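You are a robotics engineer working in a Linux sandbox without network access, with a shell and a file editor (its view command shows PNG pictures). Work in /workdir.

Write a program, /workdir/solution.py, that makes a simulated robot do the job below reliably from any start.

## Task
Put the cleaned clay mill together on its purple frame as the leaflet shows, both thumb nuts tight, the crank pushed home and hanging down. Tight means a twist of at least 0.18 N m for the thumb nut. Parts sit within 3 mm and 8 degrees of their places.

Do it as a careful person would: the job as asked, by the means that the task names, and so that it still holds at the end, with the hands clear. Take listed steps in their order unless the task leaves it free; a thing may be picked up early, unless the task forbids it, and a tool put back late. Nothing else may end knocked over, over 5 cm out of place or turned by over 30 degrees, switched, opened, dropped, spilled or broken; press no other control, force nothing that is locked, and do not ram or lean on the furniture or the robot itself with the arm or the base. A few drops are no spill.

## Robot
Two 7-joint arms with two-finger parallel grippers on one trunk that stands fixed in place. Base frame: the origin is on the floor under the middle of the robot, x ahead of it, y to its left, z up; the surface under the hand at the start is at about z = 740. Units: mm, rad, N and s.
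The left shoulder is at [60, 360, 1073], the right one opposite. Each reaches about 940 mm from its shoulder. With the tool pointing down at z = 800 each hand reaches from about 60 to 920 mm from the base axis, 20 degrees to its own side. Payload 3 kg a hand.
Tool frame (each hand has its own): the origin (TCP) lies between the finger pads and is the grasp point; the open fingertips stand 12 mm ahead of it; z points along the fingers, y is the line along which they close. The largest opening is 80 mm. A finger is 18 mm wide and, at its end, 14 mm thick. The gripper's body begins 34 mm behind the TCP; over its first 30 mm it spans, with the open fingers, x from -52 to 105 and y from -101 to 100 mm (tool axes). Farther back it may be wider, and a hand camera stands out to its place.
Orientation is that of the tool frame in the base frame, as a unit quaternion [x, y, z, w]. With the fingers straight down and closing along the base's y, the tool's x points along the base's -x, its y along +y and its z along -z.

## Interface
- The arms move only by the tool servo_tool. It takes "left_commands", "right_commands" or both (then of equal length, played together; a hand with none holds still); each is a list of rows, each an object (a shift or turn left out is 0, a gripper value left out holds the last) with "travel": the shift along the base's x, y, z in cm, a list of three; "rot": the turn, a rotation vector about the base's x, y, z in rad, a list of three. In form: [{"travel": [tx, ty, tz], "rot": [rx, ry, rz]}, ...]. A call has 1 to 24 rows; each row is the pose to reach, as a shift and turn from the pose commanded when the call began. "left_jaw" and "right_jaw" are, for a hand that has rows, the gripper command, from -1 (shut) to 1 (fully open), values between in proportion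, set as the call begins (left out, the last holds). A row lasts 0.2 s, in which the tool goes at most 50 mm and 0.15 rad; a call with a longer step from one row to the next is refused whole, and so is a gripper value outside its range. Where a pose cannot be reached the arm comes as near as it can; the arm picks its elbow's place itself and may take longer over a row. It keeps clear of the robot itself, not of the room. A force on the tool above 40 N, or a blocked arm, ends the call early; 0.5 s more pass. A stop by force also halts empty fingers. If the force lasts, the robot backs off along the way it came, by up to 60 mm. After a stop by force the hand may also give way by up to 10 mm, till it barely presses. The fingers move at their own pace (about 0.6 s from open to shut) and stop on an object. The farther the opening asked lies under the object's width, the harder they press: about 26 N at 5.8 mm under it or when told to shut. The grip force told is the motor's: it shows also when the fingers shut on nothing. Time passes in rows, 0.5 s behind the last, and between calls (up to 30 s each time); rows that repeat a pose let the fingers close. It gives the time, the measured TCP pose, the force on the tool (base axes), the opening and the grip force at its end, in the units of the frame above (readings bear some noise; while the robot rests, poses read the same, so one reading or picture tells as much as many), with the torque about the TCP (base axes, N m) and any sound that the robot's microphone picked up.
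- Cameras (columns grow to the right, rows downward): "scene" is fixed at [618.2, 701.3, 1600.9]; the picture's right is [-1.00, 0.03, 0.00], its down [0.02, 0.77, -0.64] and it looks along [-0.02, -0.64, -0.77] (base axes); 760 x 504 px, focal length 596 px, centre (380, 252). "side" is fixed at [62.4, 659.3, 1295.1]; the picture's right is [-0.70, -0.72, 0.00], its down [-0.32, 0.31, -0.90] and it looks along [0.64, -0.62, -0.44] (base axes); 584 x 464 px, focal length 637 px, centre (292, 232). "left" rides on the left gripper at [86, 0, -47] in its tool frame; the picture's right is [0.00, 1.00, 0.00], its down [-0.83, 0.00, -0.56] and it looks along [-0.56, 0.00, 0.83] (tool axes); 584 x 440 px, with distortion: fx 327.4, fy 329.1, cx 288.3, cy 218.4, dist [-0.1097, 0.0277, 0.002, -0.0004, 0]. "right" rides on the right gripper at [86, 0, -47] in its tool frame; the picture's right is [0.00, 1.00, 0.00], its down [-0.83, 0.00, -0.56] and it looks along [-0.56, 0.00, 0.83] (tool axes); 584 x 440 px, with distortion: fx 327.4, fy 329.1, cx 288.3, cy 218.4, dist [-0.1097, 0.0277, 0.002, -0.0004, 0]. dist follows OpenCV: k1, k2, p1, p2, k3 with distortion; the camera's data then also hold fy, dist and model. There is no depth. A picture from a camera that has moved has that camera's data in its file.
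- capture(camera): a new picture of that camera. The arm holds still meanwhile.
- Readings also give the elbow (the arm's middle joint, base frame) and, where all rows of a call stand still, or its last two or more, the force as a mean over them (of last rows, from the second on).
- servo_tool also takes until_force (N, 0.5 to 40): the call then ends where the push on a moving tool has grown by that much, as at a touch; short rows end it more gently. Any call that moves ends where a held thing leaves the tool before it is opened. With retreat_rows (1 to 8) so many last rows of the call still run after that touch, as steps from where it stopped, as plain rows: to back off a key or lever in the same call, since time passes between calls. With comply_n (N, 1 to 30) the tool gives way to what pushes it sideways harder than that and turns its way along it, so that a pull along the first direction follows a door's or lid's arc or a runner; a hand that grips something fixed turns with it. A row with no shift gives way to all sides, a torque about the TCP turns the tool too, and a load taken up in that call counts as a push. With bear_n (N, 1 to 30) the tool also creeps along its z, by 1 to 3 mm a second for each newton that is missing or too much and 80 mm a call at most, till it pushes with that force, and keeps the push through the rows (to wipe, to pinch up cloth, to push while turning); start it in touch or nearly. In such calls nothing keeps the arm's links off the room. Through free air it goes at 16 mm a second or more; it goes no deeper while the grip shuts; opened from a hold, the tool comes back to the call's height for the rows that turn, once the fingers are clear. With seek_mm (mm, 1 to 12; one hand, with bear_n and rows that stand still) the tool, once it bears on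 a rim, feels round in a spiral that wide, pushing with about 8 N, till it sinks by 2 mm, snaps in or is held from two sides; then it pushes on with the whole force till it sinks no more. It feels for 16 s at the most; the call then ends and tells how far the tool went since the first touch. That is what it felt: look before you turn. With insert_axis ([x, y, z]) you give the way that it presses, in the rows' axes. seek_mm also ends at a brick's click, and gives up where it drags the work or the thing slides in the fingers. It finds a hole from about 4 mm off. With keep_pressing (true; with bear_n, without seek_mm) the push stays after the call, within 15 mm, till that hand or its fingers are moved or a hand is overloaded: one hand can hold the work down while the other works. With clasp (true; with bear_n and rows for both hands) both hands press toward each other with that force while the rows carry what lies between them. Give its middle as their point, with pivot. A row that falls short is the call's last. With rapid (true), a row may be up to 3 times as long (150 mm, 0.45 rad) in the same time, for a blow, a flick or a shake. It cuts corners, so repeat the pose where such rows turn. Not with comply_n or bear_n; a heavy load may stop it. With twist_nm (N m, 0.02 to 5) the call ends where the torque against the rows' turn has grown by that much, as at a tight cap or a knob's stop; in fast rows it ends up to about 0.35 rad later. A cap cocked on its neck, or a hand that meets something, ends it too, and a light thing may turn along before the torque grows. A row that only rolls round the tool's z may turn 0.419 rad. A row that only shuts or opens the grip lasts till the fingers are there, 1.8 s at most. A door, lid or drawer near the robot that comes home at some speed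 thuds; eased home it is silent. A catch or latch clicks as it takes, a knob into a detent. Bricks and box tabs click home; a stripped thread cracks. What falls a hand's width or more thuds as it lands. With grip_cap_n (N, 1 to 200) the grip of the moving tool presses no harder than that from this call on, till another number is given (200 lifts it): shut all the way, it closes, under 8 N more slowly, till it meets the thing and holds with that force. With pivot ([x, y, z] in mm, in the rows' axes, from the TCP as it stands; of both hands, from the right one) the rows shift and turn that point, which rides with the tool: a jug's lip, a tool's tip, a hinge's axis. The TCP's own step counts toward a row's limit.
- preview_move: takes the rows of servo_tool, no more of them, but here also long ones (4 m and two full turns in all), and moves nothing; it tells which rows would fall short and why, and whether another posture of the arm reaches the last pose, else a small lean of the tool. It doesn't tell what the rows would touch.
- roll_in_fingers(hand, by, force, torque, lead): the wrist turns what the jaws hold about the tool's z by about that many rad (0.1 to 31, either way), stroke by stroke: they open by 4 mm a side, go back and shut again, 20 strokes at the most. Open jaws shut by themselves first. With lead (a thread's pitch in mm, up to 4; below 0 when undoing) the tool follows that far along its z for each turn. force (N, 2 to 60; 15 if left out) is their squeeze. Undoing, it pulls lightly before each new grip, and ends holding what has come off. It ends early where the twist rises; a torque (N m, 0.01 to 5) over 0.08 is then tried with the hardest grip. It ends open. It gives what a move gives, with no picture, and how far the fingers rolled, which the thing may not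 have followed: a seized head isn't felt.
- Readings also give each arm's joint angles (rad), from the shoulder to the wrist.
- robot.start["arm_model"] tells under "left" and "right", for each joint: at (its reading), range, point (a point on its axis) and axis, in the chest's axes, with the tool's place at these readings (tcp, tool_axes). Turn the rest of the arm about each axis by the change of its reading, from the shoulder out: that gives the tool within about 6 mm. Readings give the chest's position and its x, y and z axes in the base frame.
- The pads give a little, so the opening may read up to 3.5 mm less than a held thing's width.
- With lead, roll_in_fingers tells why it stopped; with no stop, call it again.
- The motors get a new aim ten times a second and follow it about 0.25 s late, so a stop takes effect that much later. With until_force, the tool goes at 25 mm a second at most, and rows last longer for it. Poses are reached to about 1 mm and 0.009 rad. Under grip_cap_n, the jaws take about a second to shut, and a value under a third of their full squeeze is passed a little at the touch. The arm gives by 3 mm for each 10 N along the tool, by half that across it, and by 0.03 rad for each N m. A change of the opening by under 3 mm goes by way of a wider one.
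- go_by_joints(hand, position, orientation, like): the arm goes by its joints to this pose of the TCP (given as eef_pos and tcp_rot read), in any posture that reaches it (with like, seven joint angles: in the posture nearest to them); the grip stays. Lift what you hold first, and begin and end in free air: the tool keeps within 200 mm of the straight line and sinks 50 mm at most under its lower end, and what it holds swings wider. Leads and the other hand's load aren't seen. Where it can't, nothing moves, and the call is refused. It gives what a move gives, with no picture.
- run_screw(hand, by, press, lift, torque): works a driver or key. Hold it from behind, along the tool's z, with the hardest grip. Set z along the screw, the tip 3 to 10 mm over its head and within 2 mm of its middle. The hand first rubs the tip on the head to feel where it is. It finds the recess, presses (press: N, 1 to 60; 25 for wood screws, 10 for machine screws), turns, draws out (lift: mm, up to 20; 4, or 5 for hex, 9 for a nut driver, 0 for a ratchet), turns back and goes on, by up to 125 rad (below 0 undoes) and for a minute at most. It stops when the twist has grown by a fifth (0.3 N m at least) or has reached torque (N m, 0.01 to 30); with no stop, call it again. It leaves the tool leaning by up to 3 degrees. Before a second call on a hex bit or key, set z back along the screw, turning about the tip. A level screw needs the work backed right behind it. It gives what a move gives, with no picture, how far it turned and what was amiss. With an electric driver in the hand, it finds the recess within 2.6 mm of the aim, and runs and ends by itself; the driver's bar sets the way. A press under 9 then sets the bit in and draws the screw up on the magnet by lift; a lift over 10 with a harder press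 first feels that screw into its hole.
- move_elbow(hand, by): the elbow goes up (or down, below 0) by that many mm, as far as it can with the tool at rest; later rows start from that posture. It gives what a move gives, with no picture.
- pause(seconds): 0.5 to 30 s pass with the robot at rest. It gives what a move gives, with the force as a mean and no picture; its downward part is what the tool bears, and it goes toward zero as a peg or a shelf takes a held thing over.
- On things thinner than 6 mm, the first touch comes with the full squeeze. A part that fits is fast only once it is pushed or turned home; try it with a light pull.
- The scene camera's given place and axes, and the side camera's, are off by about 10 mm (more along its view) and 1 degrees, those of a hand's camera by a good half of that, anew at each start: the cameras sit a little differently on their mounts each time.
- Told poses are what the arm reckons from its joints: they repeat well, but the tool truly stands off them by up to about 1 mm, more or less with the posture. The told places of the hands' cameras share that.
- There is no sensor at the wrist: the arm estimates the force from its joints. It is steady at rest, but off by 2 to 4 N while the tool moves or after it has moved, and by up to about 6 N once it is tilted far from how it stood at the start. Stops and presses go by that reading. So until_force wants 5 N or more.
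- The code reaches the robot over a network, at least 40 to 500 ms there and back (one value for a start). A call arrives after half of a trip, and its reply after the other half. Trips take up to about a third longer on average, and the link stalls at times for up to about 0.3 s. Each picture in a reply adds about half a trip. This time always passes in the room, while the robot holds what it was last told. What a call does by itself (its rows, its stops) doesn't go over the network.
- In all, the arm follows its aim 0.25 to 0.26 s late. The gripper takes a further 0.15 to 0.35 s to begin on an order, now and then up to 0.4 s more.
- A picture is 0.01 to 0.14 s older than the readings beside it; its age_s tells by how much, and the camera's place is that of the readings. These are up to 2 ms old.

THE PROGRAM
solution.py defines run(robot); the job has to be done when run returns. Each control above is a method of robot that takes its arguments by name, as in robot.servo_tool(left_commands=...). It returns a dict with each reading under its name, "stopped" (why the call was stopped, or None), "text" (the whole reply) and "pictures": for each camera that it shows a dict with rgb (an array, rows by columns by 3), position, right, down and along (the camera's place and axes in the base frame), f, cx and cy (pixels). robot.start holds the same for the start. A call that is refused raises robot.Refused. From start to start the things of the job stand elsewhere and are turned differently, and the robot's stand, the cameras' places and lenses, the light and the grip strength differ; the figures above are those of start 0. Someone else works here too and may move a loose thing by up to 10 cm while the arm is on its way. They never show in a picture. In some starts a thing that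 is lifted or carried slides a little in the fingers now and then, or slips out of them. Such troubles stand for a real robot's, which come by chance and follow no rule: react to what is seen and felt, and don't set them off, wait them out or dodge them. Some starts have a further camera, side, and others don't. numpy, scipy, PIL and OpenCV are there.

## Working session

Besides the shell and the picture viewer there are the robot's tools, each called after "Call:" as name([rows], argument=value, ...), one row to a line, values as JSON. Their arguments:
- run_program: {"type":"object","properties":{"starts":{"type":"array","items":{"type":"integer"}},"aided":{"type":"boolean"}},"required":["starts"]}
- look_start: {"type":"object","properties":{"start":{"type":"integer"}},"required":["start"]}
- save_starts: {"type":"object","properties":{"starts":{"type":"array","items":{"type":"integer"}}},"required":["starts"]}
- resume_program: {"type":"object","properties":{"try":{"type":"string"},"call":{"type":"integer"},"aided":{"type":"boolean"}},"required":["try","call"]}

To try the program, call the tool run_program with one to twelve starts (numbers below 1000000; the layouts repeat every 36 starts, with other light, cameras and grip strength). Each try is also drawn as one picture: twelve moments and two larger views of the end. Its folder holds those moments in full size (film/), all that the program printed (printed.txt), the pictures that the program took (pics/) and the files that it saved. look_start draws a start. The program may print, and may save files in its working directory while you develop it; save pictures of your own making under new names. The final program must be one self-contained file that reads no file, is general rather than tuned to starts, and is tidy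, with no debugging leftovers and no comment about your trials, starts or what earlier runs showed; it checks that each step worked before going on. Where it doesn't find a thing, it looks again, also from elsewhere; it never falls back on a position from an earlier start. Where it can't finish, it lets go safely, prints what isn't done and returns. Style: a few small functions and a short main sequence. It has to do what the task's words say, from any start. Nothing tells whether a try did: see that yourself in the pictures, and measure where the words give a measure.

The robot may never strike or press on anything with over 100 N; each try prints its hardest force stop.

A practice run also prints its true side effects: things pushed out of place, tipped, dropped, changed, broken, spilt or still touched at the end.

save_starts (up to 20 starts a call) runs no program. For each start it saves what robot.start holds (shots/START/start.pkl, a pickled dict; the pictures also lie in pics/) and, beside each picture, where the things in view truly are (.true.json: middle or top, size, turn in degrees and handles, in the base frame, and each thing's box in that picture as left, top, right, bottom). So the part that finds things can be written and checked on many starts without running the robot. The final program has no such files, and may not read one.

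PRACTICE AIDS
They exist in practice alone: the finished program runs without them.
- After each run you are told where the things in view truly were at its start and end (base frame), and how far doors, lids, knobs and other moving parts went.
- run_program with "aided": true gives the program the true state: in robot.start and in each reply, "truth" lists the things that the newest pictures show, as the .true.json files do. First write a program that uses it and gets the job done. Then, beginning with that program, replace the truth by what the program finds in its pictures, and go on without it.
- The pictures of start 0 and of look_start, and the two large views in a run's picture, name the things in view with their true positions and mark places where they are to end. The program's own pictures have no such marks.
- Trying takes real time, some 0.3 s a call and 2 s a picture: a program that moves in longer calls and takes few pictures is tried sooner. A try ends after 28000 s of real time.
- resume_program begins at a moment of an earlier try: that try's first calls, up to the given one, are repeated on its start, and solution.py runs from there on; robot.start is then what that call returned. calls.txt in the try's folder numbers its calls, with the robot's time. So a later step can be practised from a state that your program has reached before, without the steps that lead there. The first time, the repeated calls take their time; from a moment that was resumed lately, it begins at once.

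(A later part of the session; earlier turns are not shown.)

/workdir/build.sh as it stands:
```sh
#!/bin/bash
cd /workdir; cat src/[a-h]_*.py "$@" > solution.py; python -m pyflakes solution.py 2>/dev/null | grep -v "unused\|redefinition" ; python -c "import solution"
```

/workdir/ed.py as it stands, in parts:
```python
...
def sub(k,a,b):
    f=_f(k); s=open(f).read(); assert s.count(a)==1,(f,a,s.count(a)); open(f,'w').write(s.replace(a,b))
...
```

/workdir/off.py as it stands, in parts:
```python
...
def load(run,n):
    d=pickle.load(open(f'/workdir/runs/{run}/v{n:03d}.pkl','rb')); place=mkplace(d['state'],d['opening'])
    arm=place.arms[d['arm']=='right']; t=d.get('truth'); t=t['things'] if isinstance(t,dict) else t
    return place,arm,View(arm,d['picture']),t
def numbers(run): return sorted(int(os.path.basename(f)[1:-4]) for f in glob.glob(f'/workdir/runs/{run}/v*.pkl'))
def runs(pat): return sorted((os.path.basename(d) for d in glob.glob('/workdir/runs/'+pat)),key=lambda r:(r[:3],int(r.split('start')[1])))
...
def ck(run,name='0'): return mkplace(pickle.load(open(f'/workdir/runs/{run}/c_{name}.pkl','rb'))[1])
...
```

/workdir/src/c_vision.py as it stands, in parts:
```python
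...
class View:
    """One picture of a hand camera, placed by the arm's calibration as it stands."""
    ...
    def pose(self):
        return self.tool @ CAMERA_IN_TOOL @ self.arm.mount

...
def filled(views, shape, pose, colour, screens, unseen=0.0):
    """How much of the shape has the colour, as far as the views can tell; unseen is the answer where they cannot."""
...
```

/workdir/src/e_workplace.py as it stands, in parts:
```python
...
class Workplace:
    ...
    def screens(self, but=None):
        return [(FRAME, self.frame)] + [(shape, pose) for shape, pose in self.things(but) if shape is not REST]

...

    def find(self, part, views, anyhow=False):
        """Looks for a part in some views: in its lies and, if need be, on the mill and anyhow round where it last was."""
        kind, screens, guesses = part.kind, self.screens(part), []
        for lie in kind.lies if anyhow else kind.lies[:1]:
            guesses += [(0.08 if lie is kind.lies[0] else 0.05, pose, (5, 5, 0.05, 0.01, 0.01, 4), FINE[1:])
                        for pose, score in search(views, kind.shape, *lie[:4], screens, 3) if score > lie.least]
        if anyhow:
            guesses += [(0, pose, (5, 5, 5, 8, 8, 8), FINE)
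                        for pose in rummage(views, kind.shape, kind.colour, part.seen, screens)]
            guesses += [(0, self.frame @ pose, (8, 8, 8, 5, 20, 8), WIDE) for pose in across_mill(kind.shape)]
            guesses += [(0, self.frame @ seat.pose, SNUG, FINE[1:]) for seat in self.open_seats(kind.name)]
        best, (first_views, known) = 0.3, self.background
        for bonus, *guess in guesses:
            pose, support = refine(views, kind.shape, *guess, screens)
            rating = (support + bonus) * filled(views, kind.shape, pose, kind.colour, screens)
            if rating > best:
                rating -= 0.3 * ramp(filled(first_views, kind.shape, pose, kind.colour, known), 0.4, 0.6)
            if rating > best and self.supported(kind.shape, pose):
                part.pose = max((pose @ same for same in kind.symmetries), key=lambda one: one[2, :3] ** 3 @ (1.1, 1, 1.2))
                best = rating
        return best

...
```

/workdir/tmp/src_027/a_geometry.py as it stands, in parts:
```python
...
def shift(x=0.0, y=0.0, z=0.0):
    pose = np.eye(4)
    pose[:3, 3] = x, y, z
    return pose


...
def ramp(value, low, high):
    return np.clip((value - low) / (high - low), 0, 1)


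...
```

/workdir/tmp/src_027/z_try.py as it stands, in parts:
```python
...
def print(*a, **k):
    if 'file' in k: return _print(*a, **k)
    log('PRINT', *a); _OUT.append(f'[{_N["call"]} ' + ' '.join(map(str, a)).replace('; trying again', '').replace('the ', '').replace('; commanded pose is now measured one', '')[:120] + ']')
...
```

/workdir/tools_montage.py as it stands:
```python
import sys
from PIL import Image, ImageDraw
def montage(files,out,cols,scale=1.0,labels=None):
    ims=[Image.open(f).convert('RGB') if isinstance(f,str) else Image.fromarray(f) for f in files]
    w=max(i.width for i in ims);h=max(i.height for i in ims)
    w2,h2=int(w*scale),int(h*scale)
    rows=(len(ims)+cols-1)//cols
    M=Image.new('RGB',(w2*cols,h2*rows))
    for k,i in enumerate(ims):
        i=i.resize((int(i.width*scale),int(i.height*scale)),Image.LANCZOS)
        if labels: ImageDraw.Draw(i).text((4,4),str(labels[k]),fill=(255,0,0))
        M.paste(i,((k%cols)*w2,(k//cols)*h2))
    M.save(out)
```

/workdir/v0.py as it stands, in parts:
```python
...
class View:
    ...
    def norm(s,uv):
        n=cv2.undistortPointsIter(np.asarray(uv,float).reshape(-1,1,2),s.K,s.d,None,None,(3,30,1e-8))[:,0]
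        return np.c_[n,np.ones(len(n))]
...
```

```bash
cd /workdir && cat src/h_steps.py src/y_debug.py src/z_try.py src/z_drop.py off.py
```

```text
# ---------------------------------------------------------------- the steps of the leaflet

TIGHT, THREAD = 0.18, 1.0


def line_up(place, arm, target):
    """Brings the held part to a pose in the frame's axes, judging both by the same pictures.

    A hand sees its own scraper only edge on, so the other hand watches that from the front.
    """
    place.travel(arm, arm.frame @ shift(*14 * METHODS[arm.part.kind.name].out) @ target @ inverse(arm.held))
    watchers = [arm]
    if arm.part.kind.name == "scraper":
        watchers.append(place.other(arm))
        watchers[1].straighten()
        watchers[1].move(looking(apply(place.frame, (target[0, 3], 0, 112)), 350, 15 * watchers[1].inward, 20), opening=80)
    for _ in range(4):
        views = [place.look_at_mill(watcher) for watcher in watchers]
        see_load(place, arm, views)
        goal = arm.tool @ inverse(views[0].tool) @ place.frame @ target @ inverse(arm.held)
        settled = arm.part.kind.shape.apart(goal @ arm.held, arm.aim @ arm.held) < 0.8
        arm.follow(arm.line(arm.aim, goal, 30))
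        if settled:
            break
    return watchers


def insert(place, arm, sitting, seat):
    """Eases the held part into its seat. It circles a little at the mouth, so that no end stays caught on a rim."""
    kind, method = arm.part.kind, METHODS[seat.name]
    watchers = line_up(place, arm, shift(*method.entry * method.out) @ sitting)
    if best_turn(arm, inverse(arm.held), arm.grip.width + 2, seat, place.cloud())[1] > IMPOSSIBLE + 5:
        raise Trouble(f"the {kind.name} has slid too far in the fingers")
    entry, held, out = arm.aim, arm.held, arm.frame[:3, :3] @ method.out
    sway = np.tile(circle(0, out, 1.1, 7)[0], (3, 1)) * np.minimum(np.arange(20, -1, -1) / 3, 1)[:, None]
    caught = arm.follow([shift(*side - depth * out) @ entry for side, depth in zip(sway, np.linspace(1.5, 7.5, 21))],
                        until_force=14)
    slotted = kind.name in ("roller", "scraper")
    if slotted:
        see_load(place, arm, [place.look_at_mill(watcher) for watcher in watchers])
        caught = caught or kind.shape.apart(held, arm.held) > 3.5
    if caught or arm.feel(shift(*(seat.release - method.entry) * out) @ entry, 8, 15) > (5 if slotted else 2.5):
        arm.move(entry, speed=30)
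        arm.misses += 1
        raise Trouble(f"the {kind.name} did not go in")


def wrench(arm, nut):
    """Turns the nut on in small steps with a hard grip, till its lobes begin to pry the fingers apart.

    Returns the twist at the end, as the drop of the reading when the fingers open: that is free of the reading's drift.
    """
    arm.set_jaws(0, grip_cap_n=32)
    if not 24 < arm.opening < 30:
        arm.set_jaws(38, grip_cap_n=200)
        raise nut.lose(arm.tool, "has left its stud")
    narrowest, twists = arm.opening, [arm.torque] * 3
    while len(twists) < 38 and arm.opening < narrowest + 0.35 and np.mean(twists[-3:]) < twists[0] + 3 * TIGHT:
        arm.servo([arm.aim @ turn(Z, 1.6)] * 2)
        narrowest = min(narrowest, arm.opening)
        twists.append(arm.torque)
    arm.set_jaws(38, grip_cap_n=200)
    return np.mean(twists[-3:]) - arm.torque


def screw_down(place, arm, nut, seat):
    """Starts the nut on its thread, runs it down and makes it well past tight."""
    grip, height = METHODS["nut"].fitting[0], seat.release + 0.7 if arm.part else 0
    down = arm.frame @ best_turn(arm, grip.pose, grip.opening, seat, place.cloud())[0] @ grip.pose
    if arm.part:
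        down = shift(*(down - arm.aim)[:3, 3]) @ hand_pose(arm.aim[:3, 3], arm.heading(arm.aim)[0])
        nut.pose, arm.part = place.frame @ seat.pose, None
    else:
        place.travel(arm, shift(z=30) @ down, grip.opening)
        arm.feel(down)
    margins = itertools.chain((1.6, 1.5, 1.4), itertools.repeat(1.25))
    for stint in range(10):
        stopped = arm.roll(by=31 if stint and height else 3, force=15, torque=1.3 * TIGHT, lead=THREAD)
        height = max(height - THREAD * abs(arm.readings["fingers rolled"]) / (2 * np.pi), 0)
        arm.move(shift(z=height) @ down, speed=30)
        if stopped or not height:
            arm.move(arm.aim @ turn(Z, -10 - 17 * stint % 45))
            if wrench(arm, nut) > next(margins) * TIGHT:
                return arm.move(shift(z=50) @ arm.aim, speed=60)
    raise Trouble("the thumb nut does not get tight")


def hang_crank(place, arm, seat):
    """Swings the crank down in loose fingers, lets it hang, and pushes its hub home with the fingertips."""
    axle = arm.frame[:3, 1]
    push = arm.frame @ hand_pose(apply(seat.pose, -15.7 * Y), 90, 30) @ shift(9, 0, -12)
    if arm.part:
        spoke = -60 * (arm.tool @ arm.held)[:3, 2]
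        swing = [turn(np.sign(np.cross(spoke, axle)[2]) * axle, angle) for angle in range(4, 61, 4)]
        arm.set_jaws(0, grip_cap_n=5)
        arm.follow([shift(*apply(swung, spoke) - spoke) @ arm.aim for swung in swing], until_force=12)
        arm.set_jaws(80, grip_cap_n=200)
        arm.part.pose, arm.part = place.frame @ seat.pose, None
        arm.move(shift(*-35 * axle) @ arm.aim, speed=40)
    else:
        place.travel(arm, shift(*-40 * axle) @ push)
    arm.move(shift(*-40 * axle) @ push, shift(*-22 * axle) @ push, speed=80, opening=0)
    arm.feel(shift(*3.5 * axle) @ push, 12, 12)
    arm.move(shift(*-25 * axle) @ push, speed=40)


def sits(kind, pose, due, tolerance=2.5):
    """Whether a part's middle is within the tolerance of where it is due, and the part is turned as it should be."""
    middle = (kind.shape.bounds[:, 0].min(0) + kind.shape.bounds[:, 1].max(0)) / 2
    angle = min(np.linalg.norm(gap(pose @ same, due)[1]) for same in kind.symmetries)
    return np.linalg.norm(apply(pose, middle) - apply(due, middle)) < tolerance and angle < np.radians(6)


def check_seat(place, arm, part, seat):
    """Looks at the mill, from more sides while in doubt, to see that a part sits in its seat."""
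    kind, due, screens = part.kind, place.frame @ seat, place.screens(part)
    middle = apply(place.frame, (0, seat[1, 3], max(seat[2, 3], 60)))
    for looker, yaw in itertools.product((arm, place.other(arm)), (10, 60)):
        stand = looking(middle, 230, yaw * looker.inward, 55)
        if looker.postures([stand])[1][0] > 0.15:
            place.travel(looker, stand, 80)
            views = [place.look_at_mill(looker)]
            pose, support = refine(views, kind.shape, due, SNUG, FINE[1:], screens)
            support *= filled(views, kind.shape, pose, kind.colour, screens, 1)
            if support > 0.22 + shows_through(views[0], kind.shape, pose, place.frame, screens) and sits(kind, pose, due):
                part.pose, part.seated = due, True
                return
    raise part.lose(due, "does not sit in its place")


def fill(place, seat):
    """Puts a part into its seat, unless one is in already, makes it fast and checks it."""
    due, slack = place.frame @ seat.pose, {"tray": 0, "nut": 7, "crank": 18}.get(seat.name, 2.5)
    part = next((part for part in found(place, seat.name) if sits(part.kind, part.pose, due, slack)), None)
    arm = place.arms[int(seat.pose[1, 3] <= 0)]
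    if part is None:
        arm, sitting = get_hold(place, seat)
        part = arm.part
        insert(place, arm, sitting, seat)
    if seat.name == "nut":
        screw_down(place, arm, part, seat)
    elif seat.name == "crank":
        hang_crank(place, arm, seat)
    elif arm.part:
        let_go(arm, due)
    check_seat(place, arm, part, seat.pose)


def hemmed_in(place, part):
    """Whether the filled mill would keep the hands from a part."""
    mill = [apply(place.frame @ seat.pose, one.kind.shape.skin) for seat in SEATS for one in place.loose(seat.name)[:1]]
    method, cloud = METHODS[part.kind.name], np.vstack([place.cloud(), *mill])
    return all(cost_to_pick(arm, options, part.pose, cloud).min() > 4
               for options in (method.fitting, method.fetching) for arm in place.arms)


def fetch_early(place):
    """Moves hemmed-in parts to the open table. Dragging waits till the tray is out of the way."""
    if place.holder:
        put_aside(place, place.holder)
    for part in place.loose("cover", "nut"):
        for _ in range(5):
            found(place, part.kind.name)
            due = hemmed_in(place, part) and (not place.loose("tray") or plan_fetching(place, [part]))
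            if not (due and get_at(place, [part])):
                break
            if place.holder:
                put_aside(place, place.holder)


def regroup(place):
    """After a mishap: notes what has slipped out, and lifts the empty hands clear of whatever may lie about."""
    for arm in place.arms:
        if arm.part and (arm.empty or arm.opening > arm.grip.width + 6):
            arm.part.lose(arm.tool)
            arm.part = None
        if arm.rise(20 if arm.part else np.inf) == "out of reach" or arm.contorted:
            arm.unwind()


def persist(step, place, *details):
    """Runs a step, and runs it again after a mishap, more and more differently."""
    for mishaps in range(12):
        for arm in place.arms:
            arm.unrest, arm.balked = np.clip(mishaps - 1, 0, 4), arm.balked[-4:] if mishaps else []
        try:
            return step(place, *details)
        except Trouble as trouble:
            print(f"{trouble}; trying again")
            regroup(place)
    raise Trouble("too many mishaps in one step")


def withdraw(place):
    """Sets down whatever is still held and takes both hands away."""
    for arm in sorted(place.arms, key=lambda arm: arm.part is None):
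        if arm.part:
            put_aside(place, arm)
        place.park(arm)


def run(robot):
    place = Workplace(robot)
    try:
        persist(survey, place)
        for index, seat in enumerate(SEATS):
            if index < 2:
                with suppress(Trouble):
                    persist(fetch_early, place)
            persist(fill, place, seat)
    except Trouble as trouble:
        print(f"giving up: {trouble}. Not in place: {', '.join(p.kind.name for p in place.parts if not p.seated)}")
    with suppress(Trouble):
        persist(withdraw, place)


# ================================================================ DEBUG (dev only)
import pickle, time, os, traceback
np.set_printoptions(suppress=True, linewidth=200, precision=2)
_LOG = open('log.txt', 'w')
_N = {'call': 0, 'pic': 0}
def log(*a):
    print(*a, file=_LOG, flush=True)
def six(T):
    return np.r_[T[:3, 3], np.degrees(Rotation.from_matrix(T[:3, :3]).as_rotvec())].round(2)
class Spy:
    def __init__(self, robot):
        self.robot, self.start, self.Refused = robot, robot.start, robot.Refused
    def __getattr__(self, name):
        def call(**k):
            _N['call'] += 1
            try: r = getattr(self.robot, name)(**k)
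            except self.Refused as e: log('REFUSED', name, e); _N['call'] -= 1; raise
            if name == 'capture':
                _N['picture'] = r['pictures'][k['camera']]; _N['truth'] = r.get('truth'); return r
            h = k.get('hand') or ('left' if 'left_commands' in k else 'right')
            rows = k.get(h + '_commands')
            opts = {a: (round(b, 2) if isinstance(b, float) else b) for a, b in k.items() if 'commands' not in a}
            known = ('left_', 'right_', 'chest', 'time_s', 'text', 'pictures', 'truth', 'left joints', 'right joints')
            extra = {a: b for a, b in r.items() if not a.startswith(known) and b is not None and not a.startswith('stopped in')}
            log(f"#{_N['call']} t{r.get('time_s', 0):.0f} {h[0]}", name if not rows else f"{len(rows)}r {(np.array(rows[-1]['travel']) * 10).round(1)}", opts or '',
                '->', r.get(h + '_eef_pos'), 'F', r.get(h + '_contact_force'), 'M', r.get(h + '_wrist_torque'), 'o', r.get(h + '_opening'), r.get(h + '_grasp_force'), extra or '')
            with open('joints.pkl', 'ab') as f: pickle.dump((_N['call'], h, r.get(h + '_eef_pos'), r.get(h + '_tcp_rot'), r.get(h + '_joint angles')), f)
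            return r
        return call
_look = Arm.look
def _look2(self):
    v = _look(self); v.n = _N['call']
    pickle.dump(dict(arm=self.name, picture={k: x for k, x in _N['picture'].items()}, opening=self.opening, truth=_N['truth'], state=state(_N['place'], False)), open(f'v{v.n:03d}.pkl', 'wb'))
    t = _N['truth']; t = t['things'] if isinstance(t, dict) else t
    if t and self.part:
        me = (self.tool @ inverse(self.grip.hold))[:3, 3]
        c = [x for x in t if self.part.kind.name in x['name']]
        if c:
            x = min(c, key=lambda x: np.linalg.norm(x['centre'] - me))
            log(f"   v{v.n} TRUE {self.part.kind.name} in tool", ((x['centre'] - me) @ self.tool[:3, :3]).round(1), x['yaw'], x['tilt'], x['foot_top_z'])
    return v
Arm.look = _look2
_NAMES = {id(globals()[n]): n for n in 'FRAME TRAY ROLLER SCRAPER COVER NUT CRANK LEAFLET'.split()}
_refine = refine
def refine(views, shape, pose, *a, **k):
    p, s = _refine(views, shape, pose, *a, **k)
    if len(views) == 1 and hasattr(views[0], 'n'):
        v = views[0]; d = gap(pose, p)
        log(f"   v{v.n} {_NAMES.get(id(shape))} sup {s:.2f} moved", d[0], np.degrees(d[1]), 'at', p[:3, 3])
        c = inverse(v.pose) @ p; q = apply(c, shape.outline(inverse(c)[:3, 3])[0])
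        with open(f'o{v.n:03d}.pkl', 'ab') as f: pickle.dump((_NAMES.get(id(shape)), s, v.pixels(q[q[:, 2] > 5])), f)
    return p, s
def _pack(g):
    if g is None: return None
    for n, m in METHODS.items():
        if g in m.fitting: return (n, m.fitting.index(g))
    return {k: v for k, v in vars(g).items() if k != 'remake'}
def _unpack(g):
    if g is None: return None
    if isinstance(g, tuple): return METHODS[g[0]].fitting[g[1]]
    x = Grip.__new__(Grip); vars(x).update(g); return x
def state(place, full=True):
    return dict(arms=[{k: (place.parts.index(v) if k == 'part' and v is not None else _pack(v) if k == 'grip' else v) for k, v in vars(a).items() if k not in ('robot', 'readings')} for a in place.arms],
                parts=[{k: v for k, v in vars(p).items() if k != 'kind'} for p in place.parts], frame=place.frame,
                fixed=[p for _, p in place.fixed], clutter=place.clutter if full else None)
def checkpoint(place, name):
    pickle.dump((_N['call'], state(place)), open(f'c_{name}.pkl', 'wb')); log('=====', name, 'call', _N['call'], 'cpu %.0f' % time.process_time())
def restore(robot, file):
    _N['call'], s = pickle.load(open(file, 'rb'))
    place = Workplace.__new__(Workplace); readings = dict(robot.start)
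    place.parts = [Part(kind) for kind in KINDS for _ in range(kind.count)]
    for p, d in zip(place.parts, s['parts']): vars(p).update(d)
    place.arms = [Arm.__new__(Arm) for _ in range(2)]
    for a, d in zip(place.arms, s['arms']):
        vars(a).update(d, robot=robot, readings=readings); a.part = None if a.part is None else place.parts[a.part]; a.grip = _unpack(a.grip)
    place.frame, place.fixed, place.clutter = s['frame'], list(zip((LEAFLET_BULK, REST), s['fixed'])), s['clutter']
    _N['place'] = place; place.background = [], []
    return place


_OUT = []
_print = print
def print(*a, **k):
    if 'file' in k: return _print(*a, **k)
    log('PRINT', *a); _OUT.append(f'[{_N["call"]} ' + ' '.join(map(str, a)).replace('; trying again', '').replace('the ', '').replace('; commanded pose is now measured one', '')[:120] + ']')
_fill = fill
def fill(place, seat):
    name = seat.name; _fill(place, seat); k = sum(p.seated for p in place.parts); _OUT.append(name[:3]); checkpoint(place, str(k))
_survey = survey
def survey(place):
    _N['place'] = place; _survey(place); checkpoint(place, '0')
_find = Workplace.find
def _find2(self, part, views, *a, **k):
    r = _find(self, part, views, *a, **k); log('FIND', part.kind.name, [getattr(v, 'n', 0) for v in views][-8:], 'rating %.2f' % r, None if part.pose is None else six(part.pose)); return r
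Workplace.find = _find2
_locate = locate
def locate(place, part):
    checkpoint(place, f'lost{_N["call"]}'); return _locate(place, part)
_run = run
def finish():
    import resource; log('LIMIT', resource.getrlimit(resource.RLIMIT_AS), resource.getrlimit(resource.RLIMIT_CPU))
    _print(' '.join(_OUT), 'cpu %.0f rss %.0f' % (time.process_time(), resource.getrusage(0).ru_maxrss / 1024))
def run(robot):
    try: _run(Spy(robot))
    except Exception: log(traceback.format_exc()); _OUT.append('CRASH ' + traceback.format_exc()[-250:])
    finish()
_drag = drag
def drag(*a):
    _OUT.append(f'drag{_N["call"]}'); _drag(*a)
_hand_over = hand_over
def hand_over(*a):
    _OUT.append(f'pass{_N["call"]}'); _hand_over(*a)
_put_aside = put_aside
def put_aside(*a):
    _OUT.append(f'aside{_N["call"]}'); _put_aside(*a)


# dev only: let go of parts in mid-carry, to rehearse recovery. _DROPS maps kinds to how many drops.
_travel = Workplace.travel
def _travel2(self, arm, goal, opening=None):
    if 'rng' not in _N: _N['rng'] = np.random.default_rng(int(abs(self.arms[0].mount[0, 3]) * 1e6) + _SEED)
    rng = _N['rng']
    if not arm.part or not _DROPS.get(arm.part.kind.name) or rng.random() < _SKIP or getattr(arm.part, 'dropped', 0):
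        return _travel(self, arm, goal, opening)
    _DROPS[arm.part.kind.name] -= 1; arm.part.dropped = 1
    follow = arm.follow
    def cut(path, **k):
        del arm.follow
        n = rng.integers(1, len(path) + 1)
        follow(path[:n]); log('DROP', arm.part.kind.name, six(arm.tool @ arm.held))
        _OUT.append('DROP%s' % ((arm.tool @ arm.held - self.frame)[:3, 3].round().astype(int).tolist(),))
        arm.servo((path[n - 1:] + path[-1:] * 4)[1:5], arm.opening + 14); arm.set_jaws(0)
        return 'x'
    arm.follow = cut
    return _travel(self, arm, goal, opening)
Workplace.travel = _travel2
def persist(step, place, *details):
    for k in range(8):
        for arm in place.arms: arm.unrest, arm.balked = np.clip(k - 1, 0, 4), arm.balked[-4:] if k else []
        try: return step(place, *details)
        except Trouble as trouble:
            print(f"{trouble}".replace('arm was stopped on its way', 'stop')); regroup(place)
    _OUT.append('GAVEUP')
    if place.holder: put_aside(place, place.holder)
    for part in place.parts:
        if part.pose is None and not part.seated: part.seated = True
"""offline helpers: load(run,n) -> (place, arm, view, truth)"""
import pickle,glob,os,numpy as np,cv2
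from solution import *
import solution as S_
np.set_printoptions(suppress=True,linewidth=220,precision=1)
_st=pickle.load(open('/workdir/shots/0/start.pkl','rb'))
def _unpack(g):
    if g is None: return None
    if isinstance(g, tuple): return METHODS[g[0]].fitting[g[1]]
    x = Grip.__new__(Grip); vars(x).update(g); return x
def mkplace(s,opening=80):
    place=Workplace.__new__(Workplace); readings={k:v for k,v in _st.items() if k!='pictures'}
    readings['left_opening']=readings['right_opening']=opening
    place.parts=[Part(kind) for kind in KINDS for _ in range(kind.count)]
    for p,d in zip(place.parts,s['parts']): vars(p).update(d)
    place.arms=[Arm.__new__(Arm) for _ in range(2)]
    for a,d in zip(place.arms,s['arms']):
        vars(a).update(d,robot=None,readings=readings); a.part=None if a.part is None else place.parts[a.part]; a.grip=_unpack(d.get('grip'))
        if len(a.bias)==3: a.bias=np.r_[a.bias,0,0,0]
        a.unrest=getattr(a,'unrest',0); a.balked=getattr(a,'balked',[])
    place.frame,place.fixed,place.clutter=s['frame'],list(zip((LEAFLET_BULK,REST),s['fixed'])),s['clutter'] if s['clutter'] is not None else np.zeros((0,3))
    place.background=([],[])
    return place
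def load(run,n):
    d=pickle.load(open(f'/workdir/runs/{run}/v{n:03d}.pkl','rb')); place=mkplace(d['state'],d['opening'])
    arm=place.arms[d['arm']=='right']; t=d.get('truth'); t=t['things'] if isinstance(t,dict) else t
    return place,arm,View(arm,d['picture']),t
def numbers(run): return sorted(int(os.path.basename(f)[1:-4]) for f in glob.glob(f'/workdir/runs/{run}/v*.pkl'))
def runs(pat): return sorted((os.path.basename(d) for d in glob.glob('/workdir/runs/'+pat)),key=lambda r:(r[:3],int(r.split('start')[1])))
def true_of(t,name,near):
    c=[x for x in t or [] if name in x['name']]
    return min(c,key=lambda x:np.linalg.norm(x['centre']-near)) if c else None
def draw(view,shape,pose,col=(255,0,0),im=None):
    im=view.rgb.copy() if im is None else im
    c=inverse(view.pose)@pose; q=apply(c,shape.outline(inverse(c)[:3,3])[0])
    for u,v in view.pixels(q[q[:,2]>5]): cv2.circle(im,(int(round(u)),int(round(v))),1,col,-1)
    return im
from tools_montage import montage
def ck(run,name='0'): return mkplace(pickle.load(open(f'/workdir/runs/{run}/c_{name}.pkl','rb'))[1])
def full(run,n):
    place,arm,v,t=load(run,n); place.clutter=ck(run).clutter; return place,arm,v,t
def top(place,tools=(),scale=.6):
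    im=np.full((int(850*scale),int(1250*scale),3),255,np.uint8)
    def put(P,col):
        for p in P[np.argsort(P[:,2])]:
            h=np.clip((p[2]-TABLE)/170,0,1); cv2.circle(im,(int((560-p[1])*scale),int((1120-p[0])*scale)),1,tuple(int(c*h+210*(1-h)*(c>0)+150*(1-h)*(c==0)) for c in col),-1)
    put(place.clutter,(255,0,0)); put(place.cloud()[len(place.clutter):],(0,0,255))
    for arm,T in tools: put(arm.skin(T),(0,160,0))
    return im
def ideal(i):
    """a place built from the truth of layout i"""
    from truth import things
    place=ck('018_start7'); T=things(i); place.clutter=np.zeros((0,3))
    def at(t,more=0): return shift(*t['centre'][:2],TABLE)@turn(Z,t['yaw']+more)
    by=lambda n:[t for t in T if n in t['name']]
    b=by('bead board') or by('daisy'); c=np.array(b[0]['centre'][:2])+((50,440) if 'board' in b[0]['name'] else (80,417))
    place.frame=shift(*c,TABLE)
    for a in place.arms: a.frame=place.frame
    place.clutter=apply(shift(c[0]-50,c[1]-440,TABLE),Shape([box(55,70,(0,28)),box((110,170),(-70,70),(0,20)),box((133,147),(28,42),(0,160))]).skin)
    place.fixed=[]
    for t in by('leaflet')[:1] or [dict(centre=c+(222,140),yaw=-90)]: place.fixed.append((LEAFLET_BULK,at(t,90)@shift(-75)@LEAFLET_LEAN))
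    for p in place.parts: p.pose=None
    for n,more in (('tray',90),('cover',90),('roller',0),('scraper',90),('nut',0)):
        for p,t in zip(place.loose(n),by(n)): p.pose=at(t,more)@p.kind.lies[0].pose
    d=[p.pose for p in place.loose('roller','scraper') if p.pose is not None]
    place.fixed.append((REST,shift(*np.mean(d,0)[:2,3],TABLE)@turn(Z,by('scraper')[0]['yaw']+90)))
    return place
def tools(run):
    J={}
    with open(f'/workdir/runs/{run}/joints.pkl','rb') as f:
        while 1:
            try: j=pickle.load(f)
            except EOFError: return J
            T=shift(*j[2]); T[:3,:3]=Rotation.from_quat(j[3]).as_matrix(); J[j[0]]=T
def show(run,ns,cols=3,name='tmp/a.png',kinds=None,scale=1):
    ims=[]
    for n in ns:
        r=run
        if isinstance(n,tuple): r,n=n
        place,arm,v,t=load(r,n); im=v.rgb.copy()
        for p in place.parts:
            if p.pose is not None and not p.seated and kinds and p.kind.name in kinds: draw(v,p.kind.shape,p.pose,im=im)
        cv2.putText(im,f'{r[9:]}:{n}',(5,18),0,.6,(255,255,255),2); ims.append(cv2.resize(im,None,fx=scale,fy=scale,interpolation=cv2.INTER_AREA))
    ims+=[ims[0]*0]*(-len(ims)%cols)
    cv2.imwrite(name,np.vstack([np.hstack(ims[i:i+cols]) for i in range(0,len(ims),cols)])[...,::-1])
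def joints(run):
    out={}
    with open(f'/workdir/runs/{run}/joints.pkl','rb') as f:
        while 1:
            try: j=pickle.load(f)
            except EOFError: return out
            out[j[0]]=j
```

```bash
cd /workdir && ./build.sh && cat > tmp/ghost.py <<'EOF'
from off import *
import sys
worst={}
for run in runs('028_*')+runs('027_*'):
    place=ck(run); ns=numbers(run)[:6]
    wide=[]
    for n in ns:
        d=pickle.load(open(f'/workdir/runs/{run}/v{n:03d}.pkl','rb'))
        wide.append(View(place.arms[d['arm']=='right'],d['picture']))
    known=place.screens(); out=[]
    for p in place.parts:
        if p.pose is None: out.append('None'); continue
        f=[filled(wide,p.kind.shape,shift(*s)@p.pose,p.kind.colour,known) for s in [(0,0,0),(4,0,0),(-4,0,0),(0,4,0),(0,-4,0),(15,0,0),(-15,0,0),(0,15,0),(0,-15,0)]]
        out.append(f'{p.kind.name[:3]} {f[0]:.2f}/{max(f[1:5]):.2f}/{max(f[5:]):.2f}')
    print(run,' '.join(out))
EOF
python - < tmp/ghost.py
```

```text
028_start259 tra 0.00/0.96/0.13 cov 0.00/0.00/0.13 cov 0.00/0.00/0.14 rol 0.00/0.18/0.26 rol 0.00/0.25/0.09 cra 0.00/0.14/0.04 scr 0.00/0.16/0.04 scr 0.00/0.17/0.04 nut 0.00/0.09/0.00 nut 0.00/0.05/0.00
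028_start264 tra 0.00/0.29/0.04 cov 0.00/0.01/0.00 cov 0.00/0.00/0.00 rol 0.00/0.07/0.01 rol 0.00/0.06/0.03 cra 0.00/0.05/0.00 scr 0.00/0.11/0.01 scr 0.00/0.07/0.01 nut 0.00/0.29/0.56 nut 0.00/0.00/0.00
028_start275 tra 0.00/0.14/0.01 cov 0.00/0.00/0.00 cov 0.00/0.01/0.10 rol 0.00/0.16/0.07 rol 0.00/0.38/0.03 cra 0.00/0.26/0.06 scr 0.00/0.30/0.06 scr 0.00/0.26/0.01 nut 0.00/0.00/0.00 nut 0.00/0.00/0.06
028_start288 tra 0.00/0.63/0.00 cov 0.00/0.00/0.00 cov 0.00/0.00/0.01 rol 0.00/0.29/0.01 rol 0.00/0.27/0.01 cra 0.00/0.40/0.05 scr 0.00/0.10/0.06 scr 0.00/0.30/0.14 nut 0.00/0.00/0.00 nut 0.00/0.00/0.00
028_start290 tra 0.00/0.00/0.03 cov 0.00/0.04/0.00 cov 0.00/0.58/0.05 rol 0.00/0.10/0.06 rol 0.00/0.06/0.05 cra 0.00/0.08/0.01 scr 0.00/0.14/0.01 scr 0.00/0.08/0.01 nut 0.00/0.00/0.00 nut 0.00/0.00/0.00
028_start293 tra 0.00/0.00/0.13 cov 0.00/0.03/0.01 cov 0.00/0.00/0.00 rol 0.00/0.03/0.01 rol 0.00/0.09/0.02 cra 0.00/0.33/0.03 scr 0.00/0.33/0.05 scr 0.00/0.45/0.08 nut 0.00/0.00/0.00 nut 0.00/0.00/0.00
028_start297 tra 0.00/0.69/0.01 cov 0.00/0.15/0.01 cov 0.00/0.05/0.00 rol 0.00/0.04/0.01 rol 0.00/0.04/0.00 cra 0.00/0.10/0.04 scr 0.00/0.19/0.13 scr 0.00/0.16/0.10 nut 0.00/0.00/0.00 nut 0.00/0.00/0.01
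028_start301 tra 0.00/0.00/0.01 cov 0.00/0.00/0.00 cov 0.00/0.03/0.03 rol 0.00/0.03/0.01 rol 0.00/0.12/0.00 cra 0.00/0.22/0.05 scr 0.00/0.33/0.07 scr 0.00/0.01/0.01 nut 0.00/0.00/0.01 nut 0.00/0.01/0.00
027_start252 tra 0.00/0.41/0.00 cov 0.00/0.00/0.00 cov 0.00/0.00/0.00 rol 0.00/0.05/0.00 rol 0.00/0.03/0.00 cra 0.00/0.32/0.04 scr 0.00/0.02/0.01 scr 0.00/0.16/0.07 nut 0.00/0.00/0.00 nut 0.00/0.00/0.00
027_start255 tra 0.00/0.00/0.00 cov 0.00/0.00/0.00 cov 0.00/0.01/0.01 rol 0.00/0.00/0.02 rol 0.00/0.04/0.01 cra 0.00/0.35/0.05 scr 0.00/0.01/0.09 scr 0.00/0.01/0.15 nut 0.00/0.01/0.00 nut 0.00/0.00/0.00
027_start259 tra 0.00/0.92/0.09 cov 0.00/0.00/0.03 cov 0.00/0.00/0.01 rol 0.00/0.31/0.36 rol 0.00/0.08/0.05 cra 0.00/0.16/0.03 scr 0.00/0.42/0.08 scr 0.00/0.17/0.03 nut 0.00/0.00/0.00 nut 0.00/0.00/0.00
027_start262 tra 0.00/0.53/0.01 cov 0.00/0.10/0.01 cov 0.00/0.03/0.03 rol 0.00/0.00/0.00 rol 0.00/0.00/0.00 cra 0.00/0.17/0.02 scr 0.00/0.36/0.04 scr 0.00/0.14/0.02 nut 0.00/0.01/0.00 nut 0.00/0.00/0.00
027_start264 tra 0.00/0.33/0.02 cov 0.00/0.10/0.01 cov 0.00/0.21/0.01 rol 0.00/0.11/0.02 rol 0.00/0.04/0.03 cra 0.00/0.11/0.00 scr 0.00/0.21/0.02 scr 0.00/0.09/0.03 nut 0.00/0.00/0.00 nut 0.00/0.29/0.60
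027_start267 tra 0.00/0.01/0.06 cov 0.00/0.07/0.02 cov 0.00/0.04/0.02 rol 0.00/0.32/0.01 rol 0.00/0.07/0.05 cra 0.00/0.46/0.12 scr 0.00/0.14/0.01 scr 0.00/0.02/0.01 nut 0.00/0.02/0.01 nut 0.00/0.12/0.00
027_start271 tra 0.00/0.25/0.01 cov 0.00/0.00/0.00 cov 0.00/0.03/0.00 rol 0.00/0.17/0.01 rol 0.00/0.22/0.01 cra 0.00/0.26/0.04 scr 0.00/0.04/0.01 scr 0.00/0.06/0.00 nut 0.00/0.00/0.02 nut 0.00/0.01/0.00
027_start275 tra 0.00/0.19/0.03 cov 0.00/0.00/0.02 cov 0.00/0.04/0.14 rol 0.00/0.29/0.06 rol 0.00/0.48/0.04 cra 0.00/0.28/0.05 scr 0.00/0.42/0.04 scr 0.00/0.25/0.01 nut 0.00/0.00/0.00 nut 0.00/0.00/0.08
027_start280 tra 0.00/0.01/0.03 cov 0.00/0.04/0.01 cov 0.00/0.03/0.00 rol 0.00/0.01/0.01 rol 0.00/0.01/0.00 cra 0.00/0.36/0.06 scr 0.00/0.23/0.14 scr 0.00/0.15/0.09 nut 0.00/0.00/0.00 nut 0.00/0.00/0.05
027_start284 tra 0.00/0.00/0.00 cov 0.00/0.00/0.02 cov 0.00/0.00/0.00 rol 0.00/0.03/0.00 rol 0.00/0.03/0.00 cra 0.00/0.31/0.09 scr 0.00/0.52/0.14 scr 0.00/0.10/0.10 nut 0.00/0.25/0.44 nut 0.00/0.01/0.00
```

```bash
cd /workdir && python - <<'EOF'
from ed import *
sub('e','''    def find(self, part, views, anyhow=False):''','''    def mimicked(self, kind, pose):
        """How much something else, there from the beginning, looks like a part at that pose."""
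        views, known = self.background
        if any(shape is kind.shape and np.linalg.norm((where - pose)[:3, 3]) < 30 for shape, where in known):
            return 0.0
        return ramp(filled(views, kind.shape, pose, kind.colour, known), 0.4, 0.6)

    def find(self, part, views, anyhow=False):''')
sub('e','''        best, (first_views, known) = 0.3, self.background
''','''        best = 0.3
''')
sub('e','''                rating -= 0.3 * ramp(filled(first_views, kind.shape, pose, kind.colour, known), 0.4, 0.6)''','''                rating -= 0.3 * self.mimicked(kind, pose)''')
EOF
./build.sh src/y_debug.py src/z_try.py
```

```text
(no output)
```

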